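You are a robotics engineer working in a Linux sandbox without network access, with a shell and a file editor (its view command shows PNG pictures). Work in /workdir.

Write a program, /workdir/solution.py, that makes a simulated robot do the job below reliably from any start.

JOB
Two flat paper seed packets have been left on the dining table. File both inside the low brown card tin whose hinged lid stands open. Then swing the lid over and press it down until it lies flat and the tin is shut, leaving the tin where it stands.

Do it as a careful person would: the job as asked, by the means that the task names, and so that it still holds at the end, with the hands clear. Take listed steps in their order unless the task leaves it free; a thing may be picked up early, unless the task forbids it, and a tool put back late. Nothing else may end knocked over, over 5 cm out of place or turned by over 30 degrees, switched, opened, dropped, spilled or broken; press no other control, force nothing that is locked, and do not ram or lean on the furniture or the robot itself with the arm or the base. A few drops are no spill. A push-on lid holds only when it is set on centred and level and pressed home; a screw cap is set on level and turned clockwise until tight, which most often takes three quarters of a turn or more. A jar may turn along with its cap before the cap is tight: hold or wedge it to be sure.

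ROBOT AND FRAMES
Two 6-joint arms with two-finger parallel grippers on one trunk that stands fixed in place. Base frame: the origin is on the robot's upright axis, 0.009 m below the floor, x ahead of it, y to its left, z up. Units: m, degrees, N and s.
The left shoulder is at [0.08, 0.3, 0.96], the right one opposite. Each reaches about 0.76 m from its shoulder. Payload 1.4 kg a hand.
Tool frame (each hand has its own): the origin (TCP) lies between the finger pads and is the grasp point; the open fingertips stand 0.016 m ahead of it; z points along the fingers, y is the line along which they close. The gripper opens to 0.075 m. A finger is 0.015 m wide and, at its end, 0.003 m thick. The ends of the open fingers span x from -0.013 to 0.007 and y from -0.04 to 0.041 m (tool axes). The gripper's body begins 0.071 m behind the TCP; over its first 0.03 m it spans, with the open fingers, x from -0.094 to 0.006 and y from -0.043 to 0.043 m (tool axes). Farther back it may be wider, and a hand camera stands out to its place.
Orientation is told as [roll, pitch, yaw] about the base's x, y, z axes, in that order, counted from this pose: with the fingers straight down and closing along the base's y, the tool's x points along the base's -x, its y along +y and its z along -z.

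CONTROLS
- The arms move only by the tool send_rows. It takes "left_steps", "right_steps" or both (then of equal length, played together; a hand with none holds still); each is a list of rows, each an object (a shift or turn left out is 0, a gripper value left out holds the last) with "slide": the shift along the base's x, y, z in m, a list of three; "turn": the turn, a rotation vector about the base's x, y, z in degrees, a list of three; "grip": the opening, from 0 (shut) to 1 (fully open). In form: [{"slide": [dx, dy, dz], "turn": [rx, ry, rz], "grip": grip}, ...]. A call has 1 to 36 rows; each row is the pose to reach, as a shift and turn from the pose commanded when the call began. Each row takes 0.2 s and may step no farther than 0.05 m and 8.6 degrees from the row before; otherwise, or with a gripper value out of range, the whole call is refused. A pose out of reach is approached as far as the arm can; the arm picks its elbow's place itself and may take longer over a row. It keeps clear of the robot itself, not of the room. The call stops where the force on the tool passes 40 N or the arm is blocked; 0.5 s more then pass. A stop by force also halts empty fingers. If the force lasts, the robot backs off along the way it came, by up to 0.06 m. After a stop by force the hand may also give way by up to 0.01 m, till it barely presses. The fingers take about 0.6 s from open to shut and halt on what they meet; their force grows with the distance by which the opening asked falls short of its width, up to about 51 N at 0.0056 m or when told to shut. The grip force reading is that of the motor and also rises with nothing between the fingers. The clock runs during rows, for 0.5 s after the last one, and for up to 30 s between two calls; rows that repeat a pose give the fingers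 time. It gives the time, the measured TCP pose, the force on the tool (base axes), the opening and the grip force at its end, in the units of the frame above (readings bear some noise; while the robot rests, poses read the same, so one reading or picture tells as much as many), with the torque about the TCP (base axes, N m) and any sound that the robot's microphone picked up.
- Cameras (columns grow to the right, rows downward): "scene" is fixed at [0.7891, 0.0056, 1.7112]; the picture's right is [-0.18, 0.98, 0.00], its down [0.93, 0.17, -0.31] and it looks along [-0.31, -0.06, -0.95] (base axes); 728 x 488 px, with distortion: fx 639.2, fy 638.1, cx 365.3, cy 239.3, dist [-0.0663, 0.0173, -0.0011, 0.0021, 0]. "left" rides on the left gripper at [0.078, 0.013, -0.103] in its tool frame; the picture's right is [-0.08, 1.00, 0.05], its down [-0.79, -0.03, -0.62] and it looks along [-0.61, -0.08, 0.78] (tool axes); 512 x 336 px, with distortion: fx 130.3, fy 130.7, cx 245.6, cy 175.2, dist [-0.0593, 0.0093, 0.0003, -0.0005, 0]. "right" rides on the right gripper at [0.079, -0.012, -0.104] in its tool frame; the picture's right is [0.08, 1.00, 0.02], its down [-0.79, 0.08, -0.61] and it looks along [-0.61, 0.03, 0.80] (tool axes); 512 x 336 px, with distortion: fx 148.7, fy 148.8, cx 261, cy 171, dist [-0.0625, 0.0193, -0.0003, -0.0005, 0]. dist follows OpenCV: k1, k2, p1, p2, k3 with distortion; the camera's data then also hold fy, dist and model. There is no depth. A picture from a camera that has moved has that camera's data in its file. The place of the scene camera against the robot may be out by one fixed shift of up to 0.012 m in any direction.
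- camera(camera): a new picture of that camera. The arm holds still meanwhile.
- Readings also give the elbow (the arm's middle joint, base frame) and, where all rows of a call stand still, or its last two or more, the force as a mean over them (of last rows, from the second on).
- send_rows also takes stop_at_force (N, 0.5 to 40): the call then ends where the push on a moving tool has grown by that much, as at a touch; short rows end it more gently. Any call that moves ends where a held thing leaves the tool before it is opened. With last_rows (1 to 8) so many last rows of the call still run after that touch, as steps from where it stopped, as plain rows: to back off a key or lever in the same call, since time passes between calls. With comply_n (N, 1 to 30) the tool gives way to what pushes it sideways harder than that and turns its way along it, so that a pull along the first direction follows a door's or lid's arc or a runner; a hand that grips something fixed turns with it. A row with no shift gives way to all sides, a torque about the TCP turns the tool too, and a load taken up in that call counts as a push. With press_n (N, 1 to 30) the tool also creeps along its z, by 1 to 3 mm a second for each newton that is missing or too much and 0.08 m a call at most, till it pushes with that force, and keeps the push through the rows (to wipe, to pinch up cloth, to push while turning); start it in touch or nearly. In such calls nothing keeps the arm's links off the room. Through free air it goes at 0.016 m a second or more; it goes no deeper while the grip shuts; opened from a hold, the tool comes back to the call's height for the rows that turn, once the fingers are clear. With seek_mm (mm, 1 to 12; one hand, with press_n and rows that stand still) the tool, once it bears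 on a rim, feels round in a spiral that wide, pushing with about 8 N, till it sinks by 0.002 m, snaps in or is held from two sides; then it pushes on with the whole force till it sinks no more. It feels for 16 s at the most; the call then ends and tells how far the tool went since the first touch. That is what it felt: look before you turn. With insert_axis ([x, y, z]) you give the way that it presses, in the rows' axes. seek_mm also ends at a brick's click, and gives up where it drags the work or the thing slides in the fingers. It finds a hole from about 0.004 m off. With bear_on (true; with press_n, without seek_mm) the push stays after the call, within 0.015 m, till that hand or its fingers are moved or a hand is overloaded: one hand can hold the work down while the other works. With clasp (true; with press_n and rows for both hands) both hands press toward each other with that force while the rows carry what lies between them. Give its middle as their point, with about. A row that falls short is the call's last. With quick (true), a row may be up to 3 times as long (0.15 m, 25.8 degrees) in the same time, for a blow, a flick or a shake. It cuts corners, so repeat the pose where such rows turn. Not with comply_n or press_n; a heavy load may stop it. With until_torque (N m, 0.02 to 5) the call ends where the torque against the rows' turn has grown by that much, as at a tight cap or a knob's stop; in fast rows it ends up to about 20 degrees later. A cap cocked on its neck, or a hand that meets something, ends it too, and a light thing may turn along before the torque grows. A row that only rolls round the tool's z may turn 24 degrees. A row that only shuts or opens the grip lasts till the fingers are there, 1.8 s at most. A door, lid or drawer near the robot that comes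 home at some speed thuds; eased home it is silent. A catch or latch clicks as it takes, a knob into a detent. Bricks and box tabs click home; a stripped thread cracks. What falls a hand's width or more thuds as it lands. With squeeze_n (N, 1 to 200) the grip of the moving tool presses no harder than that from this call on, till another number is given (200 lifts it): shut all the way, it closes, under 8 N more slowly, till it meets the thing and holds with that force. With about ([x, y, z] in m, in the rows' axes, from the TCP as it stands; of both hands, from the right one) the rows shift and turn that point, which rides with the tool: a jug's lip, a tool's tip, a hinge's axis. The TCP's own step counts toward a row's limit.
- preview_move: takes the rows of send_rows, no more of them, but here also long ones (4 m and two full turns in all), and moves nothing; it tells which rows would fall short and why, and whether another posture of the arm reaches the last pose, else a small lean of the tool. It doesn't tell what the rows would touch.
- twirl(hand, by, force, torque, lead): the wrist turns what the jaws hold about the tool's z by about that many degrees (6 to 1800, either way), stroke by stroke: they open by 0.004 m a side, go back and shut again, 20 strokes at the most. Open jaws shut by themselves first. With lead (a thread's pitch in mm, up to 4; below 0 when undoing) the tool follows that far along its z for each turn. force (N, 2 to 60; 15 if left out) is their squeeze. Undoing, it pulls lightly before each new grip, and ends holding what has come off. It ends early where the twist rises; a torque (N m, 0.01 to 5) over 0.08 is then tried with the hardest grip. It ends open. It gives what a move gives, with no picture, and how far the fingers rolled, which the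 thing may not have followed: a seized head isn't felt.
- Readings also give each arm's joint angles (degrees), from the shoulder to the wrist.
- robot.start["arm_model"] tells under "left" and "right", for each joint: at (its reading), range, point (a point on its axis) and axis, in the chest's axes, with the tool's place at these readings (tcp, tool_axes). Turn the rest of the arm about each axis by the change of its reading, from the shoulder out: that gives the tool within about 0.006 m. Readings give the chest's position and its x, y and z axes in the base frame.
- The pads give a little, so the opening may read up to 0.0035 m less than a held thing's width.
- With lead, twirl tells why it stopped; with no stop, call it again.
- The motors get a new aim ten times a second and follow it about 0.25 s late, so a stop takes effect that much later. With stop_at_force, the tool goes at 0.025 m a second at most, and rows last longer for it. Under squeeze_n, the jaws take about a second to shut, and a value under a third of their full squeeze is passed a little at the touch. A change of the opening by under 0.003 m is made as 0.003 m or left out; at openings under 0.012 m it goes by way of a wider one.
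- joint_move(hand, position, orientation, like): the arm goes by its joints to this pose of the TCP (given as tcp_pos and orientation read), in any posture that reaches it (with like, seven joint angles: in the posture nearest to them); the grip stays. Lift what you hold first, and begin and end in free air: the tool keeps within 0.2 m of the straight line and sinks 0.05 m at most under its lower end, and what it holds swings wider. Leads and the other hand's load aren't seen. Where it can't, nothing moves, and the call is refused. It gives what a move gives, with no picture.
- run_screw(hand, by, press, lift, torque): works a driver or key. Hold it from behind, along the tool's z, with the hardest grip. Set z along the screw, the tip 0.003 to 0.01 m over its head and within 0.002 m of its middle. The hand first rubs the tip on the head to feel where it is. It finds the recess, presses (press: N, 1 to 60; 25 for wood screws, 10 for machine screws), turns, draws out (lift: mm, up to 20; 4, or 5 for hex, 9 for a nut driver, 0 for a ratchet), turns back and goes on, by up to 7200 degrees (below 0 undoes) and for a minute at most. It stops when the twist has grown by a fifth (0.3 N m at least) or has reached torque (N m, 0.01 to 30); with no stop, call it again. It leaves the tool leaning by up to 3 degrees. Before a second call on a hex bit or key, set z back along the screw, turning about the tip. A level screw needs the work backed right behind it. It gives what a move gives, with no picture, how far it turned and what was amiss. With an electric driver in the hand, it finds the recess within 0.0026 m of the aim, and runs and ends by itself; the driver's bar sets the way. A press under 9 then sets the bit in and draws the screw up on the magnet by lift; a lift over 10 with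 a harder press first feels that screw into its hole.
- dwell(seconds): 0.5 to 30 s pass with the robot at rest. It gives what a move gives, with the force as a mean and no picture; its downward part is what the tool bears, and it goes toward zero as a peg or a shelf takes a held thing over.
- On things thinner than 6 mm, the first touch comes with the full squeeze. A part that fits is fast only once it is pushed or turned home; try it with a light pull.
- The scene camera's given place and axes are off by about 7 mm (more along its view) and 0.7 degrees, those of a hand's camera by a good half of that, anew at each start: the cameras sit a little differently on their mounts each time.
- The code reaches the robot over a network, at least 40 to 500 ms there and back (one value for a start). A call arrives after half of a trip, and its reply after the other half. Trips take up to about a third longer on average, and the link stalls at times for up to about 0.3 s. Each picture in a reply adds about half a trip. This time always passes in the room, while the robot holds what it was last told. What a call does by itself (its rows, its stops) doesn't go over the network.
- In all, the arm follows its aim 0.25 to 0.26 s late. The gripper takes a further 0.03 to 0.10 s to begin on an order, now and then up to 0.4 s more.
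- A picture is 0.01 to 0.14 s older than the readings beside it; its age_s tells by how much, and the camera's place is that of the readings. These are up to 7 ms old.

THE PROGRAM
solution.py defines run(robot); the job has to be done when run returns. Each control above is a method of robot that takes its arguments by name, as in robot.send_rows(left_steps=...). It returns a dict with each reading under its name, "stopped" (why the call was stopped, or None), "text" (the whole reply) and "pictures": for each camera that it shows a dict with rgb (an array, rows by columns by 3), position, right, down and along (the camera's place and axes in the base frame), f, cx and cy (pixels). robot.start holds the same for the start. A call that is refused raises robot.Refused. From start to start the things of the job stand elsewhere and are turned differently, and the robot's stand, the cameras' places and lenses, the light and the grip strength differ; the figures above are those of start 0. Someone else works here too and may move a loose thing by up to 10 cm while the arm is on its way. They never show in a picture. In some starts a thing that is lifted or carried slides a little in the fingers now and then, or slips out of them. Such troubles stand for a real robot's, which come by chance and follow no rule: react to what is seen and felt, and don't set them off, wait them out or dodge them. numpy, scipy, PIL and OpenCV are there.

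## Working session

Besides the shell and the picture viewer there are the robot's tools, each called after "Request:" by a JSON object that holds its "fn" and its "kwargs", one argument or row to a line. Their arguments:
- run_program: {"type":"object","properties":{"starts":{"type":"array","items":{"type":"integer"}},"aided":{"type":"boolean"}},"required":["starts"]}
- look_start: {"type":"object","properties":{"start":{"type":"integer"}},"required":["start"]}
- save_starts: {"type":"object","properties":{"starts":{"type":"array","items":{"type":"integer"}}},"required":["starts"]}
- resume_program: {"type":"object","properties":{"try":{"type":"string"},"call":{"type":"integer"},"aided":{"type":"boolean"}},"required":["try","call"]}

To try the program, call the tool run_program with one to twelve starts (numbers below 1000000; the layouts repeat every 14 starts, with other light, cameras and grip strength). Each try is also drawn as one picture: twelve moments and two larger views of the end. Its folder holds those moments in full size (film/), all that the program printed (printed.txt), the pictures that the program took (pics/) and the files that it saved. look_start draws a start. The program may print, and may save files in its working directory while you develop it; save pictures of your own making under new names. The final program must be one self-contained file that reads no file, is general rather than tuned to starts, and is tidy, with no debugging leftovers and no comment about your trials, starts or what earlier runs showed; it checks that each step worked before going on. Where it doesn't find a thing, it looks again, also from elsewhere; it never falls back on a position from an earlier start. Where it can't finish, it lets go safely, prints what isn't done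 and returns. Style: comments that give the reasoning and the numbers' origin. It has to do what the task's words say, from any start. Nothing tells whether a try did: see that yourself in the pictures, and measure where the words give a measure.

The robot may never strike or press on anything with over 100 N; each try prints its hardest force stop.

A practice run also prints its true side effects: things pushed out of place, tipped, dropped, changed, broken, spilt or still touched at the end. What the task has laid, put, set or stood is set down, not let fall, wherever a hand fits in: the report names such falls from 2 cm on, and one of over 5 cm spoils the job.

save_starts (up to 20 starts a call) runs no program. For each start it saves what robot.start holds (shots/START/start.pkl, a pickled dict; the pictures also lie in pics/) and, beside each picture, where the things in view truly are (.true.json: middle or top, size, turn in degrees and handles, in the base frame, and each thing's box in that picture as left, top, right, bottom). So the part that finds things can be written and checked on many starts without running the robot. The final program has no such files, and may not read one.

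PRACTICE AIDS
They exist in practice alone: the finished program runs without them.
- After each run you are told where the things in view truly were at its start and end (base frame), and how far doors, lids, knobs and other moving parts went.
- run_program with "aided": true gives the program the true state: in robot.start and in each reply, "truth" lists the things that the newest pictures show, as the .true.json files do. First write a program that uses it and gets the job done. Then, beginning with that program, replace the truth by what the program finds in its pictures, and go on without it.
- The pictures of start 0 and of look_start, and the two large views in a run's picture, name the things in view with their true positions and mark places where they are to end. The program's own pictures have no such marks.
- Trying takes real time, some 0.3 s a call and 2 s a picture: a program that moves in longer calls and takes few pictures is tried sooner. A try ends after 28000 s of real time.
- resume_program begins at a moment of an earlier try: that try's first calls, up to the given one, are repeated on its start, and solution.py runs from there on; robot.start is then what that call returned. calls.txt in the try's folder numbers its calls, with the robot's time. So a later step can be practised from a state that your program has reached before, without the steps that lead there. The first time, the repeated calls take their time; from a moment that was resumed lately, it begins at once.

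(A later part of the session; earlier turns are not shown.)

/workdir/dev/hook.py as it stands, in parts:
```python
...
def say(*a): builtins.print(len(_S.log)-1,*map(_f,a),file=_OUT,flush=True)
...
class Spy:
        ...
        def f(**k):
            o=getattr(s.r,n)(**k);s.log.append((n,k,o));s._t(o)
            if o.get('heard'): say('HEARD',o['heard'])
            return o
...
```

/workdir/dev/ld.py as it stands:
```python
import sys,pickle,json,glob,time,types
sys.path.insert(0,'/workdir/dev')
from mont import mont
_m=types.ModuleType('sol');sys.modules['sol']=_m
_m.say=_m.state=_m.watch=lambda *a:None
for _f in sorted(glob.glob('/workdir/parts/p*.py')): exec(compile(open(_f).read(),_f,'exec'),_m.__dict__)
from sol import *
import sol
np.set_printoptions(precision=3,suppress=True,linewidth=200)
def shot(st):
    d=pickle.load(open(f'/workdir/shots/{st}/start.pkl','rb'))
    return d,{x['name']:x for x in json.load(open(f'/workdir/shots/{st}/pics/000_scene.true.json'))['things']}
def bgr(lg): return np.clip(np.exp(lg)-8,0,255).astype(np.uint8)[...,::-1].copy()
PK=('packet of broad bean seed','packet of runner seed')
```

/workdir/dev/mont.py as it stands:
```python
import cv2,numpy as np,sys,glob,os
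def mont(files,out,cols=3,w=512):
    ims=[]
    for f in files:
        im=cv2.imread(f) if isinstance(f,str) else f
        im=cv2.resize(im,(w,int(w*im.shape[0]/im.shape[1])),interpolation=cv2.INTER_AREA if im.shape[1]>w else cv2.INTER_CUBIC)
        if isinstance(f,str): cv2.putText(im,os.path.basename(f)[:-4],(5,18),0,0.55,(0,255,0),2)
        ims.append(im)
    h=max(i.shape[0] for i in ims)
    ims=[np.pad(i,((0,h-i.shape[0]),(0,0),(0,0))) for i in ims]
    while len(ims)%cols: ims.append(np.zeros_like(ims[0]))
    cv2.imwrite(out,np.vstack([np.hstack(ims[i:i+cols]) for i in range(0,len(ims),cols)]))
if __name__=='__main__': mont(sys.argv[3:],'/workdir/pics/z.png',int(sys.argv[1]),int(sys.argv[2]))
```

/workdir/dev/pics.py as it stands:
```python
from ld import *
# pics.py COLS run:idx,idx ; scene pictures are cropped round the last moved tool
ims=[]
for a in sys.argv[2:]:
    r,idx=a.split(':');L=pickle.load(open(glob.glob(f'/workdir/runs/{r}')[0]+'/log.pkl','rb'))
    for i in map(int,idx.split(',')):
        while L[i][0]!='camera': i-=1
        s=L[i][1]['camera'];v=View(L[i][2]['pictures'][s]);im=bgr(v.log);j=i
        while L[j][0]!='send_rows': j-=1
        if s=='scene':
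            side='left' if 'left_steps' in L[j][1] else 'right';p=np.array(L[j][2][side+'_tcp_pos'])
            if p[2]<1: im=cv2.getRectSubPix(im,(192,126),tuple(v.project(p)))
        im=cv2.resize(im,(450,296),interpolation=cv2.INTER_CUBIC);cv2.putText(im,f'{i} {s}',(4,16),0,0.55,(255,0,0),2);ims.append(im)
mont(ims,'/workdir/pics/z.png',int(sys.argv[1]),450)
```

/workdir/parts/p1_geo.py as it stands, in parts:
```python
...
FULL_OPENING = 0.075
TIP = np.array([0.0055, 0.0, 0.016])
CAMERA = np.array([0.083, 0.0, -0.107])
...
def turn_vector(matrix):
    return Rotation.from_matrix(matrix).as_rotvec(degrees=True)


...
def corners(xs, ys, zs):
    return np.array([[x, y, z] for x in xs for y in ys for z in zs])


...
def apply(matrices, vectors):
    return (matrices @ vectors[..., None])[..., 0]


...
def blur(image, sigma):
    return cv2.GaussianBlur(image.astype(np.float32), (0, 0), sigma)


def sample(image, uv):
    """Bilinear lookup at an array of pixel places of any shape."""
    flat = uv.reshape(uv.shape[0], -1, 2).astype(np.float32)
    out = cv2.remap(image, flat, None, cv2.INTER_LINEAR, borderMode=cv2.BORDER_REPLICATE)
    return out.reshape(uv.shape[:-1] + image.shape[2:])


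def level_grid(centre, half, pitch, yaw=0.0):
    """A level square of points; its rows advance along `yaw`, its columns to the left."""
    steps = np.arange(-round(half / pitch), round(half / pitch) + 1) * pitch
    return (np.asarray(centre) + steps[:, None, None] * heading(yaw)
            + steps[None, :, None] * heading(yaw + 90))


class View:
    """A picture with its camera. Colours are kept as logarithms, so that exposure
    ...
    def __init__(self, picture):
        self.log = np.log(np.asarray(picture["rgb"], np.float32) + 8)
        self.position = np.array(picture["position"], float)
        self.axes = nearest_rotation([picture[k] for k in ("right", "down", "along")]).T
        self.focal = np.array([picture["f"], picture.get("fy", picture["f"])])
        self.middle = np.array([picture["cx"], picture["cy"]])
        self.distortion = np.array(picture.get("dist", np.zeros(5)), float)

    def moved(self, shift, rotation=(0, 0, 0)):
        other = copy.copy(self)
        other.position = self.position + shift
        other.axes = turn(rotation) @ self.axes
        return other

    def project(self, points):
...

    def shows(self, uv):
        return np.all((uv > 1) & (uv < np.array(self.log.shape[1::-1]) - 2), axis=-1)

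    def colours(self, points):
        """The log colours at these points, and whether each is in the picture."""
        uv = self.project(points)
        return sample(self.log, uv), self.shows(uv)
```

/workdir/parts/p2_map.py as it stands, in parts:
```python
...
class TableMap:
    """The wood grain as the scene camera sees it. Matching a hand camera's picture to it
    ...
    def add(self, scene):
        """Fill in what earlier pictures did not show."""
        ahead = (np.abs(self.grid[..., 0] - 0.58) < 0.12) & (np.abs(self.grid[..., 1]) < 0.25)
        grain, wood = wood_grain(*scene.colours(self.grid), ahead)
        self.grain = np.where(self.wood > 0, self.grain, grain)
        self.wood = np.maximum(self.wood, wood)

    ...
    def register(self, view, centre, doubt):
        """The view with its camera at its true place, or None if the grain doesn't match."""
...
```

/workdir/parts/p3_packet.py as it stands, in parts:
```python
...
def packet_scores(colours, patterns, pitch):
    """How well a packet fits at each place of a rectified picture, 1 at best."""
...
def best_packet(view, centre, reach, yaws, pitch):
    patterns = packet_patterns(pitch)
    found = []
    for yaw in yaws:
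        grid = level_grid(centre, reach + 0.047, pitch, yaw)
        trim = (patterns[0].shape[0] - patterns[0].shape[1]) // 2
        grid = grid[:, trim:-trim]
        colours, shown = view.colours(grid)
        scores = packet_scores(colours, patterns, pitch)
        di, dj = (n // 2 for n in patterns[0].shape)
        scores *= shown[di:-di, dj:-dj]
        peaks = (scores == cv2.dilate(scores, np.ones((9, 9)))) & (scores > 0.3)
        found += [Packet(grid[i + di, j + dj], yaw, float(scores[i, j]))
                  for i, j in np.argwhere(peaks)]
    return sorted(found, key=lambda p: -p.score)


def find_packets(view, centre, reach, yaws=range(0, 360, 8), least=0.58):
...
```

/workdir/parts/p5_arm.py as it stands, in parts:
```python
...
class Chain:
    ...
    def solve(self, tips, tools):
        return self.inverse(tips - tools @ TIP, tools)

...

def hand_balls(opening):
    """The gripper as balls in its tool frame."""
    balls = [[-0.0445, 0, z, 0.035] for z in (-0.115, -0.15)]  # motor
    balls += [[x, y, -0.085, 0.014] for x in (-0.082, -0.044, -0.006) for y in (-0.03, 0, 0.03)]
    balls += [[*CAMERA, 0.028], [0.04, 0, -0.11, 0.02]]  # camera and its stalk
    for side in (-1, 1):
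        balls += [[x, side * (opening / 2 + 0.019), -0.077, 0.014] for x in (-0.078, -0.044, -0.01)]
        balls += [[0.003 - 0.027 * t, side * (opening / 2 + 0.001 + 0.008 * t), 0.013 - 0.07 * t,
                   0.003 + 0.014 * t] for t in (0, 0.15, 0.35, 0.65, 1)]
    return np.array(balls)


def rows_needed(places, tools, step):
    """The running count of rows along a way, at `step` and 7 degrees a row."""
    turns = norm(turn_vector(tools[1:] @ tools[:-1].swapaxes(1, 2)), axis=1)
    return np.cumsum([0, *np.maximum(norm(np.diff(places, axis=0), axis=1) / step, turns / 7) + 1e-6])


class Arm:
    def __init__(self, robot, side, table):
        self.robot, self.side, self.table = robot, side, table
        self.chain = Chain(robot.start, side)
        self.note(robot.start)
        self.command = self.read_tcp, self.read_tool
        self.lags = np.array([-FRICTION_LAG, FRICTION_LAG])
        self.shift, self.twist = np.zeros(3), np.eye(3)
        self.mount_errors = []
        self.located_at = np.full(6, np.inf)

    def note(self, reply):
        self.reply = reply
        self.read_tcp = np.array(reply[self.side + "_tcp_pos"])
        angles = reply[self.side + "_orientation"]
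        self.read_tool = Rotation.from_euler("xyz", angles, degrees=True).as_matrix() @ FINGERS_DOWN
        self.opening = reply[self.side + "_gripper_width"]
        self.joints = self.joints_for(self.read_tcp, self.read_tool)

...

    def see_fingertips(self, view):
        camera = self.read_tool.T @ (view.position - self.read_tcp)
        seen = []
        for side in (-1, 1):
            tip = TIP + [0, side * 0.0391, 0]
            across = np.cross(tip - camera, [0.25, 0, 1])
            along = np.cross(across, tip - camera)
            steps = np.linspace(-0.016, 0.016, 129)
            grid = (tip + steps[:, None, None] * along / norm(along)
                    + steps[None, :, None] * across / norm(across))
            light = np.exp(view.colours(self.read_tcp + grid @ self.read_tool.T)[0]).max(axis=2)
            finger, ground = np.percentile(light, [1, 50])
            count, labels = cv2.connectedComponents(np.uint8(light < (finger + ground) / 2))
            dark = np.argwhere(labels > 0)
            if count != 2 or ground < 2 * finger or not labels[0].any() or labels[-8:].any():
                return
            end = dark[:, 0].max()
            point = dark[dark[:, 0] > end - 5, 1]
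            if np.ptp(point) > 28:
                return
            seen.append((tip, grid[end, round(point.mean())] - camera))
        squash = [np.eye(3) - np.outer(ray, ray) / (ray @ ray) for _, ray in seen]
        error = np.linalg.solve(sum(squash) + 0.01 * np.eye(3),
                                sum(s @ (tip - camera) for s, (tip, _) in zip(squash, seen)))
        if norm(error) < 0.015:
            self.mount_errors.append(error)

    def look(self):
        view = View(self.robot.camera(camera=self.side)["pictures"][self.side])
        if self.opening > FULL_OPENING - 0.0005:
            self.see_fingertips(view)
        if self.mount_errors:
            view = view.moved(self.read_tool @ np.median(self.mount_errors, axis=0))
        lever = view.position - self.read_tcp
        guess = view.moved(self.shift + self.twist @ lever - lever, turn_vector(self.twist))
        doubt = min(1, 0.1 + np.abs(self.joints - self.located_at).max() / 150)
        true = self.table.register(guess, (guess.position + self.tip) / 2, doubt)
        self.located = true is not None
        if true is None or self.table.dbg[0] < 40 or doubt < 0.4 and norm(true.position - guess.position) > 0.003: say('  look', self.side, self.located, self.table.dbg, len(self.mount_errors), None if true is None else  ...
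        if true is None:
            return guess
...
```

```bash
cd /workdir && python dev/pics.py 3 014_start0:51,53,62,76 014_start4:55,65,77,9,14; for s in 7 9; do echo == $s; cat runs/014_start$s/out.txt | cut -c1-200 | grep -v -e opened -e ' out ' -e 'above tin' -e ' near'; done
```

```text
== 7
3 survey E[-41.3 0.253 [-0.048 0.656]] tin 0.90 T[0.437 -0.032 22.6 0.166 92.9] [P[[0.405 -0.224 0.755] 151 0.785] P[[0.567 0.132 0.755] 304 0.713]]
3 pinch left cost 1.84 [0.047 -86.8 42.8 -21.6 0.064]
3 slide right cost 0.21 [-108.1 90.0 77.0 0.683 0.262 -0.059 0.018 0.098]
5   track [P[[0.406 -0.225 0.755] 151 0.713]] [0.200]
7   track [] []
7 SETBACK the packet is no longer where it was
9 survey E[-41.3 0.253 [-0.048 0.656]] tin 0.90 T[0.437 -0.032 22.6 0.166 92.9] [P[[0.331 -0.216 0.755] 151 0.771] P[[0.567 0.132 0.755] 304 0.710]]
9 pinch left cost 1.94 [0.051 -95.0 44.5 -19.2 0.042]
9 slide right cost 0.13 [123.3 88.0 90.4 0.702 0.456 0.014 -0.011 -0.004]
11   track [P[[0.331 -0.216 0.755] 151 0.716]] [0.139]
13   track [P[[0.331 -0.216 0.755] 151 0.704]] [0.139]
15   track [P[[0.332 -0.215 0.755] 152 0.582]] [0.138]
18   look right True [89 89] 1 [0.965 -2.3 -2.0]
18   track [P[[0.267 -0.169 0.755] 129.7 0.528]] [0.059]
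18 drag tip [58 48 2] w30.3 0.100 F [2 -1 0]  rel [-4 2 18] z [3 1 2 2 3]
20   track [P[[0.237 -0.143 0.755] 141.7 0.521]] [0.019]
20 drag tip [15 48 3] w30.3 0.000 F [2 2 0]  rel [-8 3 20] z [2 3 1 1 2]
24   track [P[[0.236 -0.144 0.755] 141.7 0.751]] [0.019]
29   track [P[[0.235 -0.142 0.755] 139.7 0.573]] [0.017]
29 over tip [-12 90 67] w55.0 0.100 F [5 -4 -2]  rel [-22 36 97] z [2 2 1 1 1]
33 gripped tip [-1 47 5] w0.0 40.5 F [-2 2 2]  rel [-13 4 35] z [2 2 -2 0 1]
36 lifted tip [35 45 101] w0.0 40.7 F [-7 4 0]  rel [45 57 101] z [2 2 -2 0 1] exp [-14 0 11] [140 108 108 76]
36 lay left cost 1.20 [47.5 54.6 -152.3 0.000 0.009]
40   look left True [67 68] 0 [2.2 2.9 0.605]
42 down tip [73 296 41] w0.0 40.7 F [-3 5 1]  rel [118 -58 154] z [3] exp [-14 0 11] [49 1 70 22]
51 survey E[-41.3 0.253 [-0.048 0.656]] tin 0.90 T[0.438 -0.034 23.1 0.166 93.0] [P[[0.223 -0.151 0.755] 150 0.792] P[[0.567 0.132 0.755] 304 0.712]]
51 pinch left cost 1.76 [0.033 -83.0 40.4 -25.0 0.078]
51 slide left cost 0.12 [-130.8 74.1 74.3 0.314 0.941 0.012 -0.011 0.169]
53   track [P[[0.224 -0.151 0.755] 151 0.676]] [0.015]
55   track [P[[0.224 -0.151 0.755] 151 0.564]] [0.015]
57   track [P[[0.223 -0.151 0.755] 151 0.508]] [0.015]
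60   track [P[[0.233 -0.165 0.755] 139.7 0.433]] [0.031]
60 drag tip [33 35 1] w30.4 0.000 F [-2 4 2]  rel [0 0 23] z [3 5 1 4 2]
62   track [P[[0.223 -0.152 0.755] 138.7 0.466]] [0.015]
62 drag tip [19 37 1] w29.5 1.0 F [4 -6 -1]  rel [1 2 25] z [2 5 -2 -1 2]
66   track [P[[0.220 -0.149 0.755] 140.7 0.632]] [0.011]
71   look left True [64 64] 0 [-0.150 -1.3 2.8]
71   track [P[[0.219 -0.144 0.755] 131.7 0.513]] [0.007]
71 over tip [-20 76 69] w55.0 0.100 F [3 -3 -1]  rel [-8 38 102] z [0 3 -8 -7 1]
74 SETBACK stopped in row 1 (left hand): the force on the tool passed its limit at 40 N (the readings are from after the stop); the commanded pose is now the measured one
77 survey E[-41.3 0.253 [-0.048 0.656]] tin 0.90 T[0.438 -0.034 23.1 0.166 93.0] [P[[0.220 -0.147 0.755] 138 0.746] P[[0.567 0.132 0.755] 304 0.710]]
77 pinch left cost 1.62 [0.036 -81.4 41.3 -23.4 0.091]
77 slide right cost 0.16 [116.0 70.2 77.9 0.608 -0.781 0.028 -0.010 -0.271]
79   track [P[[0.220 -0.149 0.755] 140 0.626]] [0.010]
81   track [P[[0.220 -0.148 0.755] 140 0.566]] [0.010]
83   track [P[[0.221 -0.149 0.755] 139 0.411]] [0.011]
86   track [P[[0.243 -0.158 0.755] 138.7 0.501]] [0.034]
86 drag tip [39 40 3] w29.5 0.100 F [4 -2 -1]  rel [2 2 19] z [3 4 4 2 4]
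88   track [P[[0.227 -0.150 0.755] 137.7 0.497]] [0.016]
88 drag tip [20 35 3] w29.5 0.000 F [4 -1 0]  rel [0 2 20] z [2 4 -1 0 3]
92   track [P[[0.227 -0.149 0.755] 136.7 0.723]] [0.016]
97   track [P[[0.225 -0.144 0.755] 132.7 0.659]] [0.012]
97 over tip [-15 82 66] w55.9 0.100 F [2 -4 -1]  rel [-7 31 103] z [1 -2 -2 3 2]
101 gripped tip [-4 35 3] w0.8 46.4 F [-3 2 2]  rel [-20 1 39] z [3 7 0 -1 3]
104 lifted tip [83 36 100] w0.8 46.3 F [-6 6 1]  rel [-8 22 43] z [79 85 99 66 47] exp [-14 0 14] [136 101 114 79]
104 lay left cost 0.93 [-34.7 50.1 -65.1 -0.001 -0.004]
108   look left True [39 42] 0 [3.7 1.9 0.334]
110 down tip [113 241 21] w0.4 44.1 F [-2 0 3]  rel [4 -14 42] z [12 11 26 22 8] exp [-14 0 14] [58 18 38 -3]
== 9
3 survey E[3.5 0.303 [-0.368 0.312]] tin 0.94 T[0.549 -0.106 115.5 0.162 98.2] [P[[0.378 -0.178 0.755] 215 0.752] P[[0.509 0.254 0.755] 119 0.714]]
3 pinch right cost 1.56 [-0.288 80.5 12.3 5.4 0.044]
3 slide right cost 0.13 [-57.2 89.9 90.3 -0.140 0.953 0.001 0.011 -0.058]
5   track [P[[0.378 -0.178 0.755] 215 0.739]] [0.063]
7   track [P[[0.377 -0.178 0.755] 215 0.689]] [0.062]
9   track [P[[0.377 -0.178 0.755] 215 0.620]] [0.062]
12   track [P[[0.378 -0.241 0.755] 179.5 0.717]] [0.059]
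12 drag tip [53 -287 4] w29.6 0.000 F [2 2 -1]  rel [28 9 16] z [3 1 4 2 2]
14   track [] []
15 SETBACK the packet is no longer where it was
18 survey E[3.5 0.303 [-0.368 0.312]] tin 0.94 T[0.549 -0.106 115.5 0.162 98.2] [P[[0.374 -0.247 0.755] 166 0.788] P[[0.509 0.254 0.755] 119 0.715]]
18 pinch right cost 1.56 [-0.285 79.0 12.7 9.3 0.026]
18 slide right cost 0.05 [-95.4 88.5 90.9 0.477 -0.110 0.003 0.006 0.035]
20   track [P[[0.374 -0.247 0.755] 166 0.740]] [0.055]
22   track [P[[0.374 -0.247 0.755] 166 0.714]] [0.055]
24   track [P[[0.374 -0.248 0.755] 166 0.522]] [0.055]
27   track [P[[0.369 -0.257 0.755] -180.5 0.359]] [0.049]
27 drag tip [52 -284 3] w30.4 0.100 F [3 2 -1]  rel [0 2 16] z [2 1 4 2 1]
29   track [] []
30 SETBACK the packet is no longer where it was
33 survey E[3.5 0.303 [-0.368 0.312]] tin 0.94 T[0.549 -0.106 115.5 0.162 98.3] [P[[0.344 -0.263 0.755] 182 0.796] P[[0.509 0.254 0.755] 119 0.716]]
33 pinch right cost 1.44 [-0.297 77.7 12.3 10.1 0.036]
33 slide right cost 0.05 [26.5 89.2 89.7 -0.783 -0.812 0.002 0.001 0.001]
35   track [P[[0.343 -0.263 0.755] 183 0.770]] [0.023]
37   track [P[[0.343 -0.263 0.755] 183 0.763]] [0.023]
39   track [P[[0.344 -0.264 0.755] 182 0.648]] [0.024]
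42   track [P[[0.344 -0.265 0.755] 179.5 0.538]] [0.024]
42 drag tip [33 -297 3] w29.9 0.000 F [3 2 -2]  rel [6 15 17] z [2 3 3 2 1]
44   track [P[[0.335 -0.277 0.755] 183.5 0.526]] [0.015]
44 drag tip [25 -307 1] w29.9 0.000 F [3 2 -2]  rel [6 14 17] z [1 2 0 -1 2]
48   track [P[[0.335 -0.277 0.755] 184.5 0.775]] [0.014]
54   look right True [36 36] 1 [1.2 1.6 -2.2]
54   track [P[[0.337 -0.278 0.755] 186.5 0.486]] [0.017]
54 over tip [-18 -343 66] w55.1 0.000 F [1 1 0]  rel [14 59 85] z [1 2 -2 -2 2]
58 gripped tip [-6 -297 8] w2.0 10.8 F [-1 -1 0]  rel [21 7 26] z [6 5 12 6 1]
61 lifted tip [34 -297 110] w2.0 10.8 F [1 -5 -5]  rel [6 19 22] z [96 105 116 73 60] exp [26 0 20] [112 124 102 115]
61 lay right cost 1.28 [75.2 35.4 -53.8 0.001 0.004]
66   look right False None 1 None
68 down tip [235 -125 48] w2.0 11.6 F [1 0 2]  rel [16 6 21] z [37 45 25 24 18] exp [26 0 20] [1 26 47 71]
76 survey E[3.5 0.303 [-0.368 0.312]] tin 0.86 T[0.549 -0.106 115.6 0.162 97.8] [P[[0.509 0.254 0.755] 119 0.715]]
76 pinch right cost 1.78 [0.227 93.0 29.7 -8.8 0.085]
76 slide left cost 0.27 [66.2 83.4 93.5 0.513 -0.195 -0.076 -0.009 0.095]
78   track [P[[0.509 0.254 0.755] 119 0.722]] [0.221]
80   track [P[[0.510 0.255 0.755] 119 0.715]] [0.222]
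82   track [P[[0.510 0.255 0.755] 119 0.644]] [0.222]
86   track [] []
87 SETBACK the packet is no longer where it was
```

View /workdir/pics/z.png

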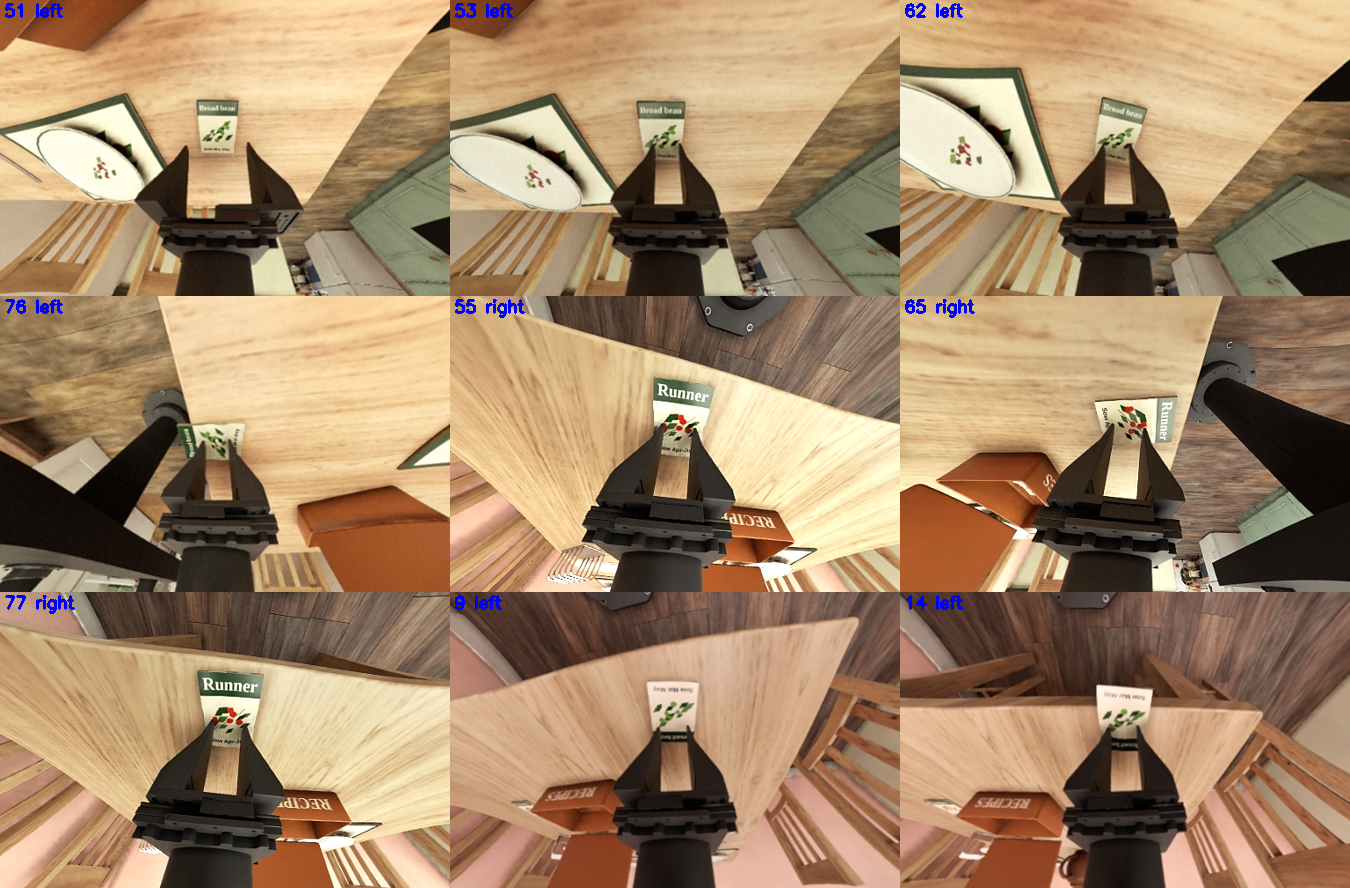

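```bash
cd /workdir && python dev/pics.py 3 014_start7:27,29,33,71,97,101 014_start0:25,29,32; ls runs/014_start7 runs/014_start7/film; sed -n 70,78p runs/014_start7/calls.txt | cut -c1-200
```

```text
runs/014_start7:
calls.txt
film
film.png
log.pkl
out.txt
pics
printed.txt
solution.py

runs/014_start7/film:
00_0s.png
01_24s.png
02_36s.png
03_56s.png
04_71s.png
05_97s.png
06_111s.png
07_136s.png
08_156s.png
09_185s.png
10_212s.png
11_249s.png
70 158.9 s send_rows
71 159.0 s camera
72 162.1 s send_rows
73 164.8 s send_rows
74 165.6 s send_rows
75 171.5 s send_rows
76 172.5 s send_rows
77 172.6 s camera
78 184.7 s send_rows
```

View /workdir/pics/z.png

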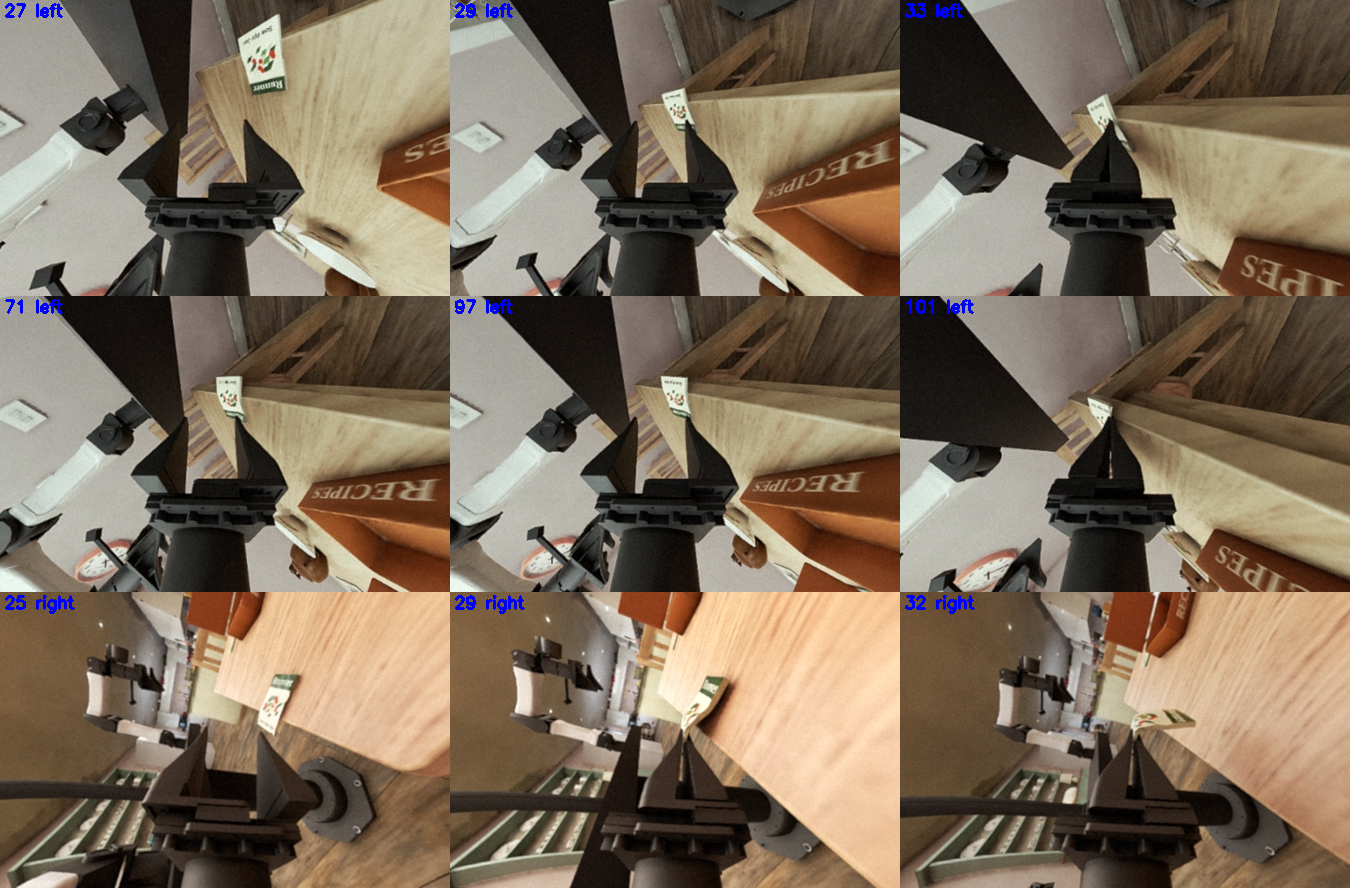

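```bash
cd /workdir && python - <<'E'
import sys;sys.path.insert(0,'dev')
from ld import *
L=pickle.load(open('runs/014_start7/log.pkl','rb'))
ims=[bgr(View(L[3][2]['pictures']['scene']).log),cv2.imread('runs/014_start7/film/04_71s.png'),cv2.imread('runs/014_start7/film/02_36s.png'),bgr(View(L[0][2]['pictures']['right']).log)]
mont(ims,'pics/z.png',2,700)
print(L[0][2]['arm_model']['left']['range'])
E
cat dev/t_pl.py dev/t_pl2.py
```

```text
[[-148.0, 173.0], [-88.0, 118.0], [0.0, 0.0], [2.0, 175.0], [-88.0, 88.0], [2.0, 178.0], [-118.0, 118.0]]
from ld import *
class R: pass
def setup(st):
    d,T=shot(st);v=View(d['pictures']['scene']);M=TableMap(v);e=find_edge(v,M)
    t=find_tin(v,M.colour,e)[1];r=R();r.start=d
    A=[Arm(r,s,M) for s in ('left','right')]
    P=find_packets(v,[0.5,0,0.755],0.36,least=0.52)[:2]
    C=Clutter(v,M.colour,e,P,A)
    for a in A: a.joints=np.array([0,5,88,87,90,0.])
    return v,e,t,A,P,C
if __name__=='__main__':
  for st in map(int,sys.argv[1:]):
    v,e,t,A,P,C=setup(st);out=['== %d edge %.0f %.2f tin %.2f %.2f %.0f'%(st,e.yaw,e.distance,t.x,t.y,t.yaw)];t0=time.time()
    PL=[Planner(a,o,e,t,C) for a,o in (A,A[::-1])]
    def both(tag,f):
        r=[f(p) for p in PL];k=int(r[1].cost<r[0].cost)
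        out.append('%s %s %.2f(%.1f) %s'%(tag,'LR'[k],r[k].cost,r[1-k].cost,' '.join('%.0f'%x if abs(x)>2 else '%.2f'%x for x in PL[k].dbg[:5])));return r[k],PL[k]
    for p in P:
        pl,pp=both('\n  pinch@%.2f'%e.along(p.centre),lambda q:q.pinch(p,(e.ends[0]+0.03,e.ends[1]-0.03)))
        al=e.along(pl.tips[3]);both('slide',lambda q:q.slide(p,al))
        o=(packet_outline(e.point(al,0.013)+0.008*UP,e.yaw)-pl.tips[3])@pl.tools[3]*[1,0,1]+TIP
        r=pp.lay(o,0);out.append('lay %.2f %s'%(r.cost,pp.dbg[:3].round()))
    both('\n  lid',lambda q:q.swing_lid());both('press',lambda q:q.press_lid());both('sight',lambda q:q.sight(t.point([0,0,0])))
    print(' | '.join(out),round(time.time()-t0))
from t_pl import *
for st in map(int,sys.argv[1:]):
    v,e,t,A,P,C=setup(st);print('== %d edge %.0f %.2f tin %.2f %.2f %.0f'%(st,e.yaw,e.distance,t.x,t.y,t.yaw))
    PL=[Planner(a,o,e,t,C) for a,o in (A,A[::-1])]
    for p in P:
        r=[]
        for q in PL:
            for s in (1,-1):
                pl=q.pinch(p,s);r.append((pl.cost,'%s%+d %.2f+%.2f @%.2f %s lay%s'%(q.arm.side[0],s,pl.own,pl.cost-pl.own,pl.dbg[0],pl.dbg[1:4].astype(int),q.dbg[:3].astype(int))))
        print(' %.2f'%e.along(p.centre),' | '.join(x[1] for x in sorted(r)[:2]))
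```

View /workdir/pics/z.png

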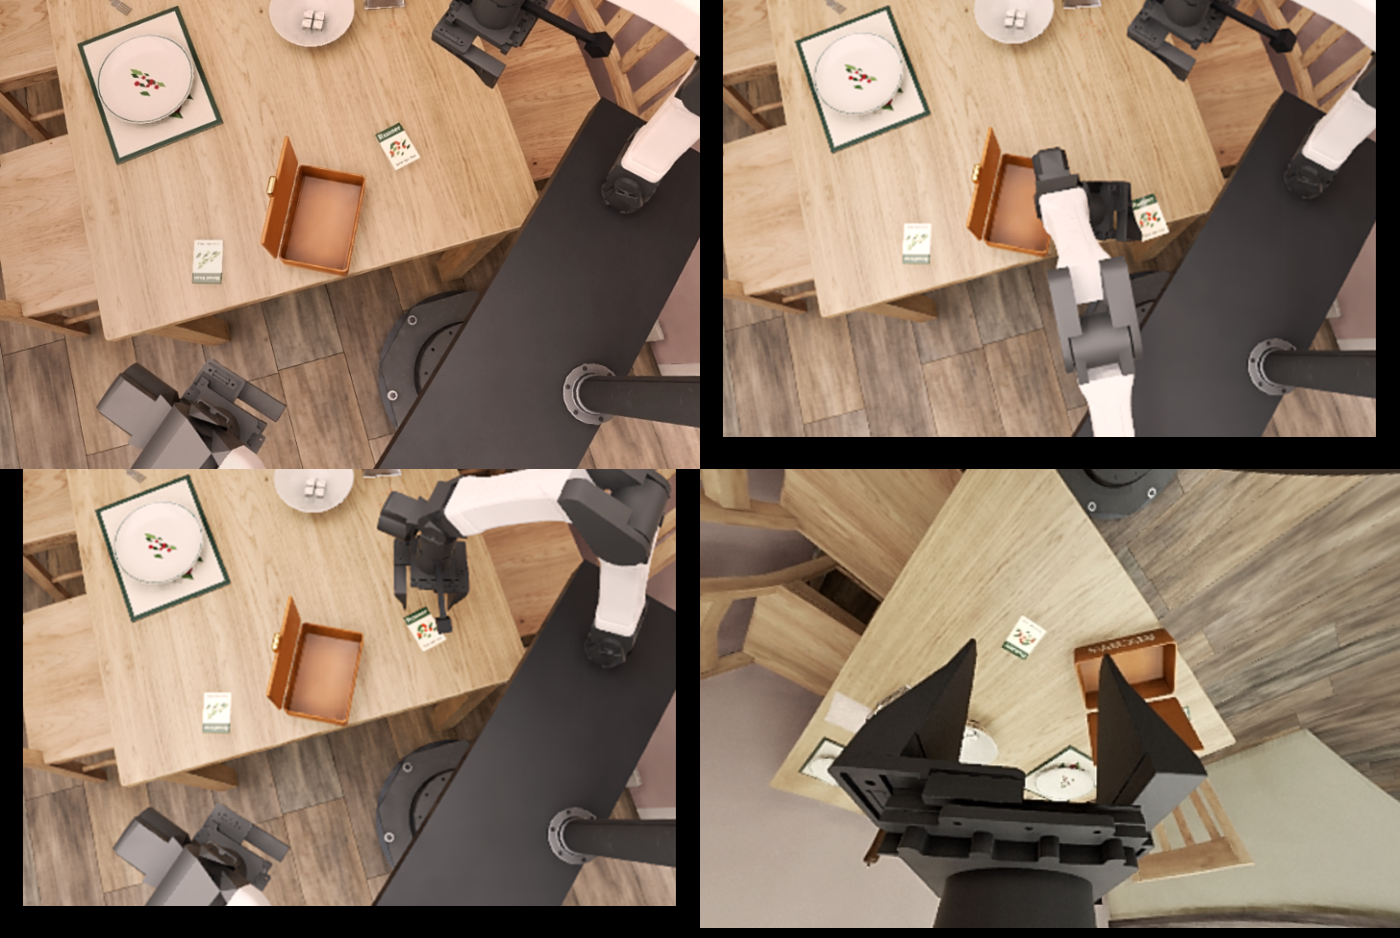

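```bash
cd /workdir && cat > dev/t_ft.py <<'E'
from ld import *
class R: pass
def patches(a,view):
    camera = a.read_tool.T @ (view.position - a.read_tcp);out=[]
    for side in (-1, 1):
        tip = TIP + [0, side * 0.0391, 0]
        across = np.cross(tip - camera, [0.25, 0, 1]);along = np.cross(across, tip - camera)
        steps = np.linspace(-0.016, 0.016, 129)
        grid = (tip + steps[:, None, None] * along / norm(along)+ steps[None, :, None] * across / norm(across))
        out.append(bgr(view.colours(a.read_tcp + grid @ a.read_tool.T)[0]))
    return np.hstack(out)
ims=[]
for r in sys.argv[1:]:
    L=pickle.load(open(f'/workdir/runs/{r}/log.pkl','rb'));rb=R();rb.start=L[0][2]
    A={s:Arm(rb,s,None) for s in ('left','right')};cnt={s:0 for s in A};res={s:[] for s in A}
    for i,(n,k,o) in enumerate(L):
        if n=='send_rows':
            for a in A.values(): a.note(o)
        for s in A:
            if s in o.get('pictures',{}):
                a=A[s];v=View(o['pictures'][s])
                if a.opening<0.07: continue
                m=len(a.mount_errors);a.see_fingertips(v);ok=len(a.mount_errors)>m
                res[s].append('%d:%.1f%s'%(i,a.opening*1000,(a.mount_errors[-1]*1000).round(1) if ok else '-'))
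                if cnt[s]<3:
                    cnt[s]+=1;im=patches(a,v);cv2.putText(im,f'{r[4:]} {i} {s[0]} {ok}',(2,124),0,0.45,(255,0,0),1);ims.append(im)
    for s in A: print(r,s,*res[s][:7])
mont(ims,'/workdir/pics/z.png',6,230)
E
python dev/t_ft.py 014_start0 014_start4 014_start7 014_start9
```

```text
014_start0 left 0:75.0[ 5.  -1.9 -1.7] 49:75.0[ 4.7 -2.3 -1.5] 51:75.0[ 4.7 -2.1 -1.5] 58:75.0- 60:75.0[ 4.9 -1.9 -2. ] 67:75.0[ 5.2 -1.9 -1.8] 69:75.0-
014_start0 right 0:75.0[-1.1  3.6  1.3] 5:75.0- 7:75.0- 19:74.5- 23:74.5- 86:74.8-
014_start4 left 0:75.0[ 1.  -0.9 -2.3] 5:75.0- 7:75.0[ 1.1 -0.9 -2. ] 18:74.7-
014_start4 right 0:75.0[0.8 3.6 1.6] 22:75.0- 47:75.0- 49:75.0[1.2 3.7 1.6] 61:75.0- 63:75.0- 70:75.0[0.8 3.6 1.6]
014_start7 left 0:75.0- 27:75.0- 53:74.7- 55:74.7- 66:75.0- 69:75.0- 95:74.8-
014_start7 right 0:75.0- 5:75.0- 7:75.0- 11:75.0[-4.9  1.7  0.8] 13:75.0- 24:75.0- 79:75.0-
014_start9 left 0:75.1[ 3.4  1.3 -0.7] 78:75.1- 80:75.1-
014_start9 right 0:75.1- 5:75.1[ 3.5 -1.  -6.4] 7:75.1- 20:75.1- 22:75.1- 35:74.5- 37:74.5-
```

View /workdir/pics/z.png

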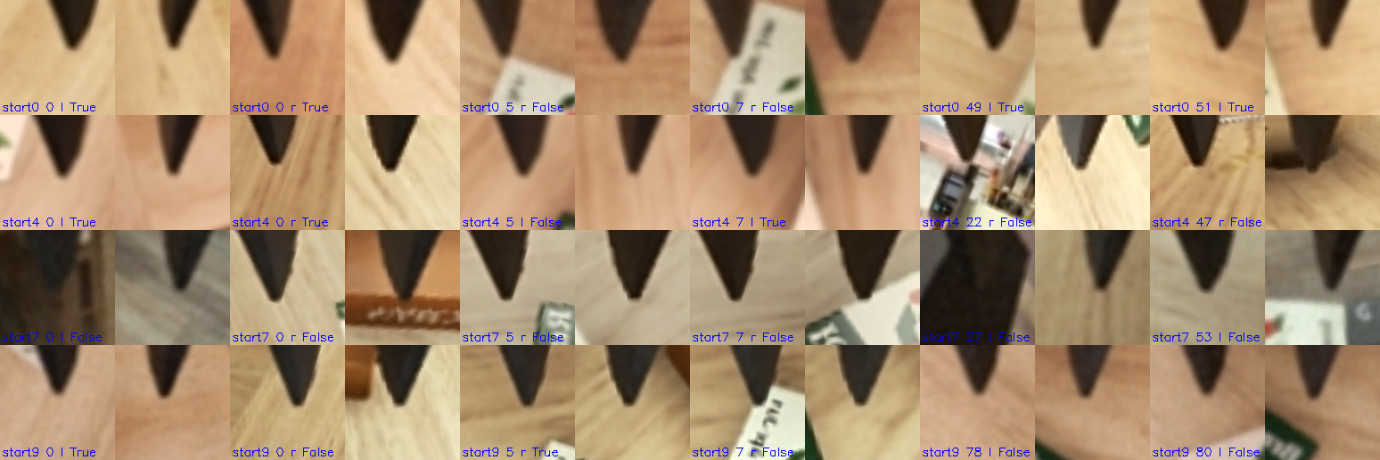

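```bash
cd /workdir && python - <<'E'
import re
p='parts/p5_arm.py';s=open(p).read()
a=s.index('    def see_fingertips');
s=s[:a]+'''    def see_fingertips(self, view):
        """Find how the camera truly sits on the hand, from where it shows the open fingertips."""
        if self.opening < FULL_OPENING - 0.001:
            return
        camera = self.read_tool.T @ (view.position - self.read_tcp)
        tips = TIP + corners([0], (-0.0391, 0.0391), [0]) - camera
        for tip, rays in zip(tips, self.fingertip_rays):
            across = np.cross(tip, [0.25, 0, 1])
            along = np.cross(across, tip)
            steps = np.linspace(-0.016, 0.016, 129)  # four cells to the millimetre
            grid = (tip + steps[:, None, None] * along / norm(along)
                    + steps[None, :, None] * across / norm(across))
            light = np.exp(view.colours(view.position + grid @ self.read_tool.T)[0]).max(axis=2)
            finger, ground = np.percentile(light[:30], 3), np.median(light)
            labels = cv2.connectedComponents(np.uint8(light < (finger + ground) / 2))[1]
            roots = set(labels[0]) - {0}
            if len(roots) != 1 or ground < 2 * finger:
                continue
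            wedge = labels == roots.pop()
            widths = wedge.sum(axis=1)
            end = np.count_nonzero(widths) - 1
            # A fingertip is a wedge; anything dark that touches it spoils that shape.
            if 24 < end < 110 and np.abs(widths[end:end - 24:-1] - np.linspace(8, 30, 24)).max() < 11:
                rays.append(grid[end, round(np.nonzero(wedge[end - 4:end + 1])[1].mean())])
        if all(self.fingertip_rays):
            rays = [np.median(r, axis=0) for r in self.fingertip_rays]
            squash = np.array([np.eye(3) - np.outer(ray, ray) / (ray @ ray) for ray in rays])
            self.mount_error = np.linalg.solve(squash.sum(axis=0) + 0.01 * np.eye(3),
                                               apply(squash, tips).sum(axis=0))

    def look(self):
        """A picture from the hand's camera, put at its true place if the table's grain tells it.
        That also corrects the arm's readings."""
        view = View(self.robot.camera(camera=self.side)["pictures"][self.side])
        self.see_fingertips(view)
        view = view.moved(self.read_tool @ self.mount_error)
        for side in (-1, 1):
            balls = finger_balls(self.opening, side)
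            hull = balls[:, None, :3] + balls[:, None, 3:] * corners((-1, 1), (-1, 1), (-1, 1))
            view.hide(self.read_tcp + hull.reshape(-1, 3) @ self.read_tool.T)
        lever = view.position - self.read_tcp
        guess = view.moved(self.shift + self.twist @ lever - lever, turn_vector(self.twist))
        doubt = min(1, 0.1 + np.abs(self.joints - self.located_at).max() / 150)
        true = self.table.register(guess, (guess.position + self.tip) / 2, doubt)
        if true is None or self.table.dbg[0] < 40 or doubt < 0.4 and norm(true.position - guess.position) > 0.005: say('  look', self.side, true is not None, self.table.dbg, all(self.fingertip_rays), None if true is None else (true.position - guess.position) * 1000)  #D
        if true is None:
            return guess
        self.located_at = self.joints
        self.twist = true.axes @ view.axes.T
        self.shift = true.position - self.twist @ lever - self.read_tcp
        return true
'''
s=s.replace('''        self.mount_errors = []
        self.located_at = np.full(6, np.inf)
''','''        self.located_at = np.full(6, np.inf)
        self.fingertip_rays, self.mount_error = ([], []), np.zeros(3)
        self.see_fingertips(View(robot.start["pictures"][side]))
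''')
a=s.index('def hand_balls');b=s.index('def rows_needed')
s=s[:a]+'''def finger_balls(opening, side):
    """A finger as balls in the tool frame, rows of x, y, z, radius. It is a wedge whose
    pad and +x edge run straight."""
    return np.array([[0.003 - 0.027 * t, side * (opening / 2 + 0.001 + 0.008 * t), 0.013 - 0.07 * t,
                      0.003 + 0.014 * t] for t in (0, 0.15, 0.35, 0.65, 1)])


def hand_balls(opening):
    """The whole gripper as balls in its tool frame."""
    balls = [[-0.0445, 0, z, 0.035] for z in (-0.115, -0.15)]  # motor
    balls += [[x, y, -0.085, 0.014] for x in (-0.082, -0.044, -0.006) for y in (-0.03, 0, 0.03)]
    balls += [[*CAMERA, 0.028], [0.04, 0, -0.11, 0.02]]  # camera and its stalk
    for side in (-1, 1):
        balls += [[x, side * (opening / 2 + 0.019), -0.077, 0.014] for x in (-0.078, -0.044, -0.01)]
        balls += list(finger_balls(opening, side))
    return np.array(balls)


'''+s[b:]
open(p,'w').write(s)

p='parts/p1_geo.py';s=open(p).read()
s=s.replace('''        self.distortion = np.array(picture.get("dist", np.zeros(5)), float)
''','''        self.distortion = np.array(picture.get("dist", np.zeros(5)), float)
        self.clear = np.zeros(self.log.shape[:2], np.uint8)
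        self.clear[2:-2, 2:-2] = 1
''')
s=s.replace('''    def shows(self, uv):
        return np.all((uv > 1) & (uv < np.array(self.log.shape[1::-1]) - 2), axis=-1)
''','''    def hide(self, points):
        """Ignore the part of the picture that the hull of these points covers."""
        cv2.fillConvexPoly(self.clear, cv2.convexHull(np.int32(self.project(points).round())), 0)
''')
s=s.replace("return sample(self.log, uv), self.shows(uv)","return sample(self.log, uv), sample(self.clear, uv) > 0")
open(p,'w').write(s)

p='parts/p3_packet.py';s=open(p).read()
s=s.replace('''        scores = packet_scores(colours, patterns, pitch)
        di, dj = (n // 2 for n in patterns[0].shape)
        scores *= shown[di:-di, dj:-dj]
''','''        # What the fingers hide is painted over in the colours round it.
        fill = blur(colours * shown[..., None], 0.004 / pitch) / (blur(shown, 0.004 / pitch)[..., None] + 1e-6)
        scores = packet_scores(np.where(shown[..., None], colours, fill), patterns, pitch)
        scores *= cv2.matchTemplate(np.float32(shown), patterns[1] / patterns[1].sum(), cv2.TM_CCORR) > 0.5
        di, dj = (n // 2 for n in patterns[0].shape)
''')
open(p,'w').write(s)
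E
grep -n "shows(" parts/*.py
cat > dev/t_tr.py <<'E'
from ld import *
class R:
    def camera(s,camera): return s.o
ims=[]
for r in sys.argv[1:]:
    L=pickle.load(open(f'/workdir/runs/{r}/log.pkl','rb'));rb=R();rb.start=L[0][2];M=TableMap(View(rb.start['pictures']['scene']))
    A={s:Arm(rb,s,M) for s in ('left','right')};out=[];first={}
    for i,(n,k,o) in enumerate(L):
        if n=='send_rows':
            for a in A.values(): a.note(o)
        if n=='camera':
            if k['camera']=='scene': M.add(View(o['pictures']['scene']));continue
            a=A[k['camera']];rb.o=o;v=a.look()
            if all(a.fingertip_rays): first.setdefault(a.side,i)
            for t in o.get('truth',[]):
                if 'packet' in t['name'] and 0.02<a.opening<0.04 and norm(t['centre']-a.tip)<0.03 and a.tip[2]<0.77:
                    c=np.r_[a.tip[:2],0.755];f=find_packets(v,c,0.03,least=0.3)
                    out.append('%d:%.2f%s'%(i,f[0].score,((f[0].centre-t['centre'])[:2]*1000).round().astype(int)) if f else '%d:NONE'%i)
                    if (not f or f[0].score<0.55) and len(ims)<12:
                        col,sh=v.colours(level_grid(c,0.06,0.0006));im=bgr(col);im[~sh]=im[~sh]//2+[100,0,0];cv2.putText(im,f'{r[4:]} {i}',(2,14),0,0.45,(255,0,0),1);ims.append(im)
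    print(r,*out);print({s:(first.get(s),[len(x) for x in a.fingertip_rays],(a.mount_error*1000).round(1),[(np.ptp(x,axis=0).max()*1000).round(1) for x in a.fingertip_rays if x]) for s,a in A.items()})
if ims: mont(ims,'/workdir/pics/z.png',6,200)
E
python dev/t_tr.py 014_start0 014_start4 014_start7 014_start9
```

```text
014_start0 9:0.61[-4 -7] 13:0.56[ -7 -10] 15:0.54[ -7 -11] 53:0.45[-12  15] 62:0.41[-11  15] 71:0.59[-13  -2] 74:0.47[-15  -6] 76:0.44[-13  -6] 78:0.42[-13  -6]
{'left': (49, [6, 8], array([ 4.8, -2.1, -1.7]), [np.float64(0.5), np.float64(0.4)]), 'right': (5, [4, 4], array([-0.7,  3. ,  0.7]), [np.float64(14.5), np.float64(0.5)])}
014_start4 9:0.65[2 4] 12:0.57[2 5] 14:0.59[2 5] 51:0.67[1 0] 55:0.40[1 1] 65:0.33[7 4] 74:0.47[1 2] 77:0.42[2 2]
{'left': (5, [4, 4], array([ 1.5, -1.3, -2.4]), [np.float64(0.9), np.float64(0.9)]), 'right': (22, [8, 6], array([0.9, 3.8, 1.7]), [np.float64(0.7), np.float64(0.8)])}
014_start7 15:0.60[-11 -10] 18:0.54[-13 -10] 20:0.55[-12 -11] 57:0.56[-11 -12] 60:0.48[-12 -11] 62:0.51[-12 -11] 83:0.45[-10 -11] 86:0.54[-12 -10] 88:0.53[-12 -10]
{'left': (53, [5, 7], array([-3.7, -1.5,  3. ]), [np.float64(0.7), np.float64(0.8)]), 'right': (5, [9, 9], array([-5.3,  1.9,  1.5]), [np.float64(1.0), np.float64(0.9)])}
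014_start9 9:0.69[-6 -4] 24:0.59[-5 -5] 27:0.48[-6 -4] 29:0.41[-5 -5] 39:0.65[-5 -5] 42:0.55[-5 -6] 44:0.53[-5 -5] 82:0.65[-9 -7]
{'left': (78, [3, 3], array([ 3.1,  1.6, -0.9]), [np.float64(0.6), np.float64(0.6)]), 'right': (5, [8, 9], array([ 4. , -1.2, -6.4]), [np.float64(0.5), np.float64(0.7)])}
```

View /workdir/pics/z.png

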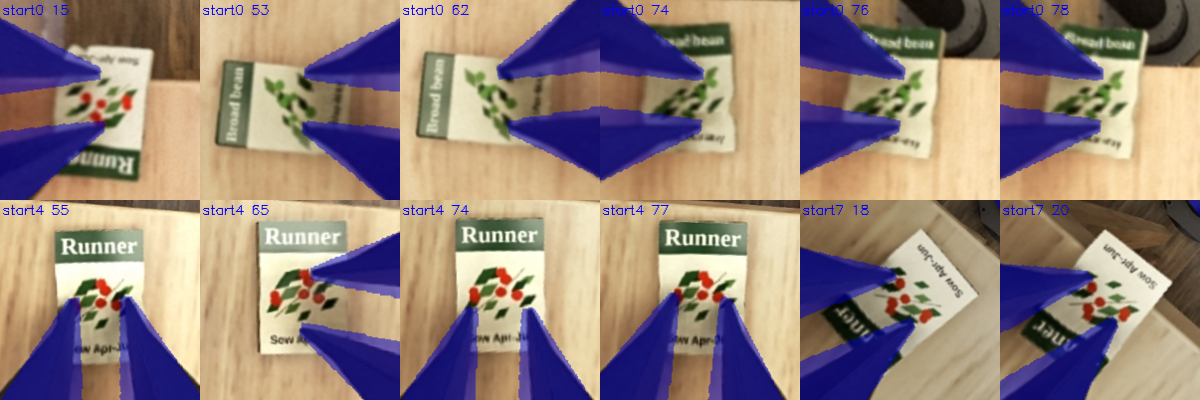

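```bash
cd /workdir && cat > dev/zoom.py <<'E'
from ld import *
# zoom.py COLS run:idx,... hand pictures, cropped round the fingertips
ims=[]
for a in sys.argv[2:]:
    r,idx=a.split(':');L=pickle.load(open(glob.glob(f'/workdir/runs/{r}')[0]+'/log.pkl','rb'))
    for i in map(int,idx.split(',')):
        while L[i][0]!='camera': i-=1
        s=L[i][1]['camera'];v=View(L[i][2]['pictures'][s]);im=cv2.getRectSubPix(bgr(v.log),(150,130),(255,150))
        im=cv2.resize(im,(300,260),interpolation=cv2.INTER_CUBIC);cv2.putText(im,f'{r[4:]} {i}',(4,16),0,0.5,(255,0,0),2);ims.append(im)
mont(ims,'/workdir/pics/z.png',int(sys.argv[1]),300)
E
python dev/zoom.py 4 014_start0:35,39,97,101 014_start4:33,37,39 014_start7:106
```

```text
(no output)
```

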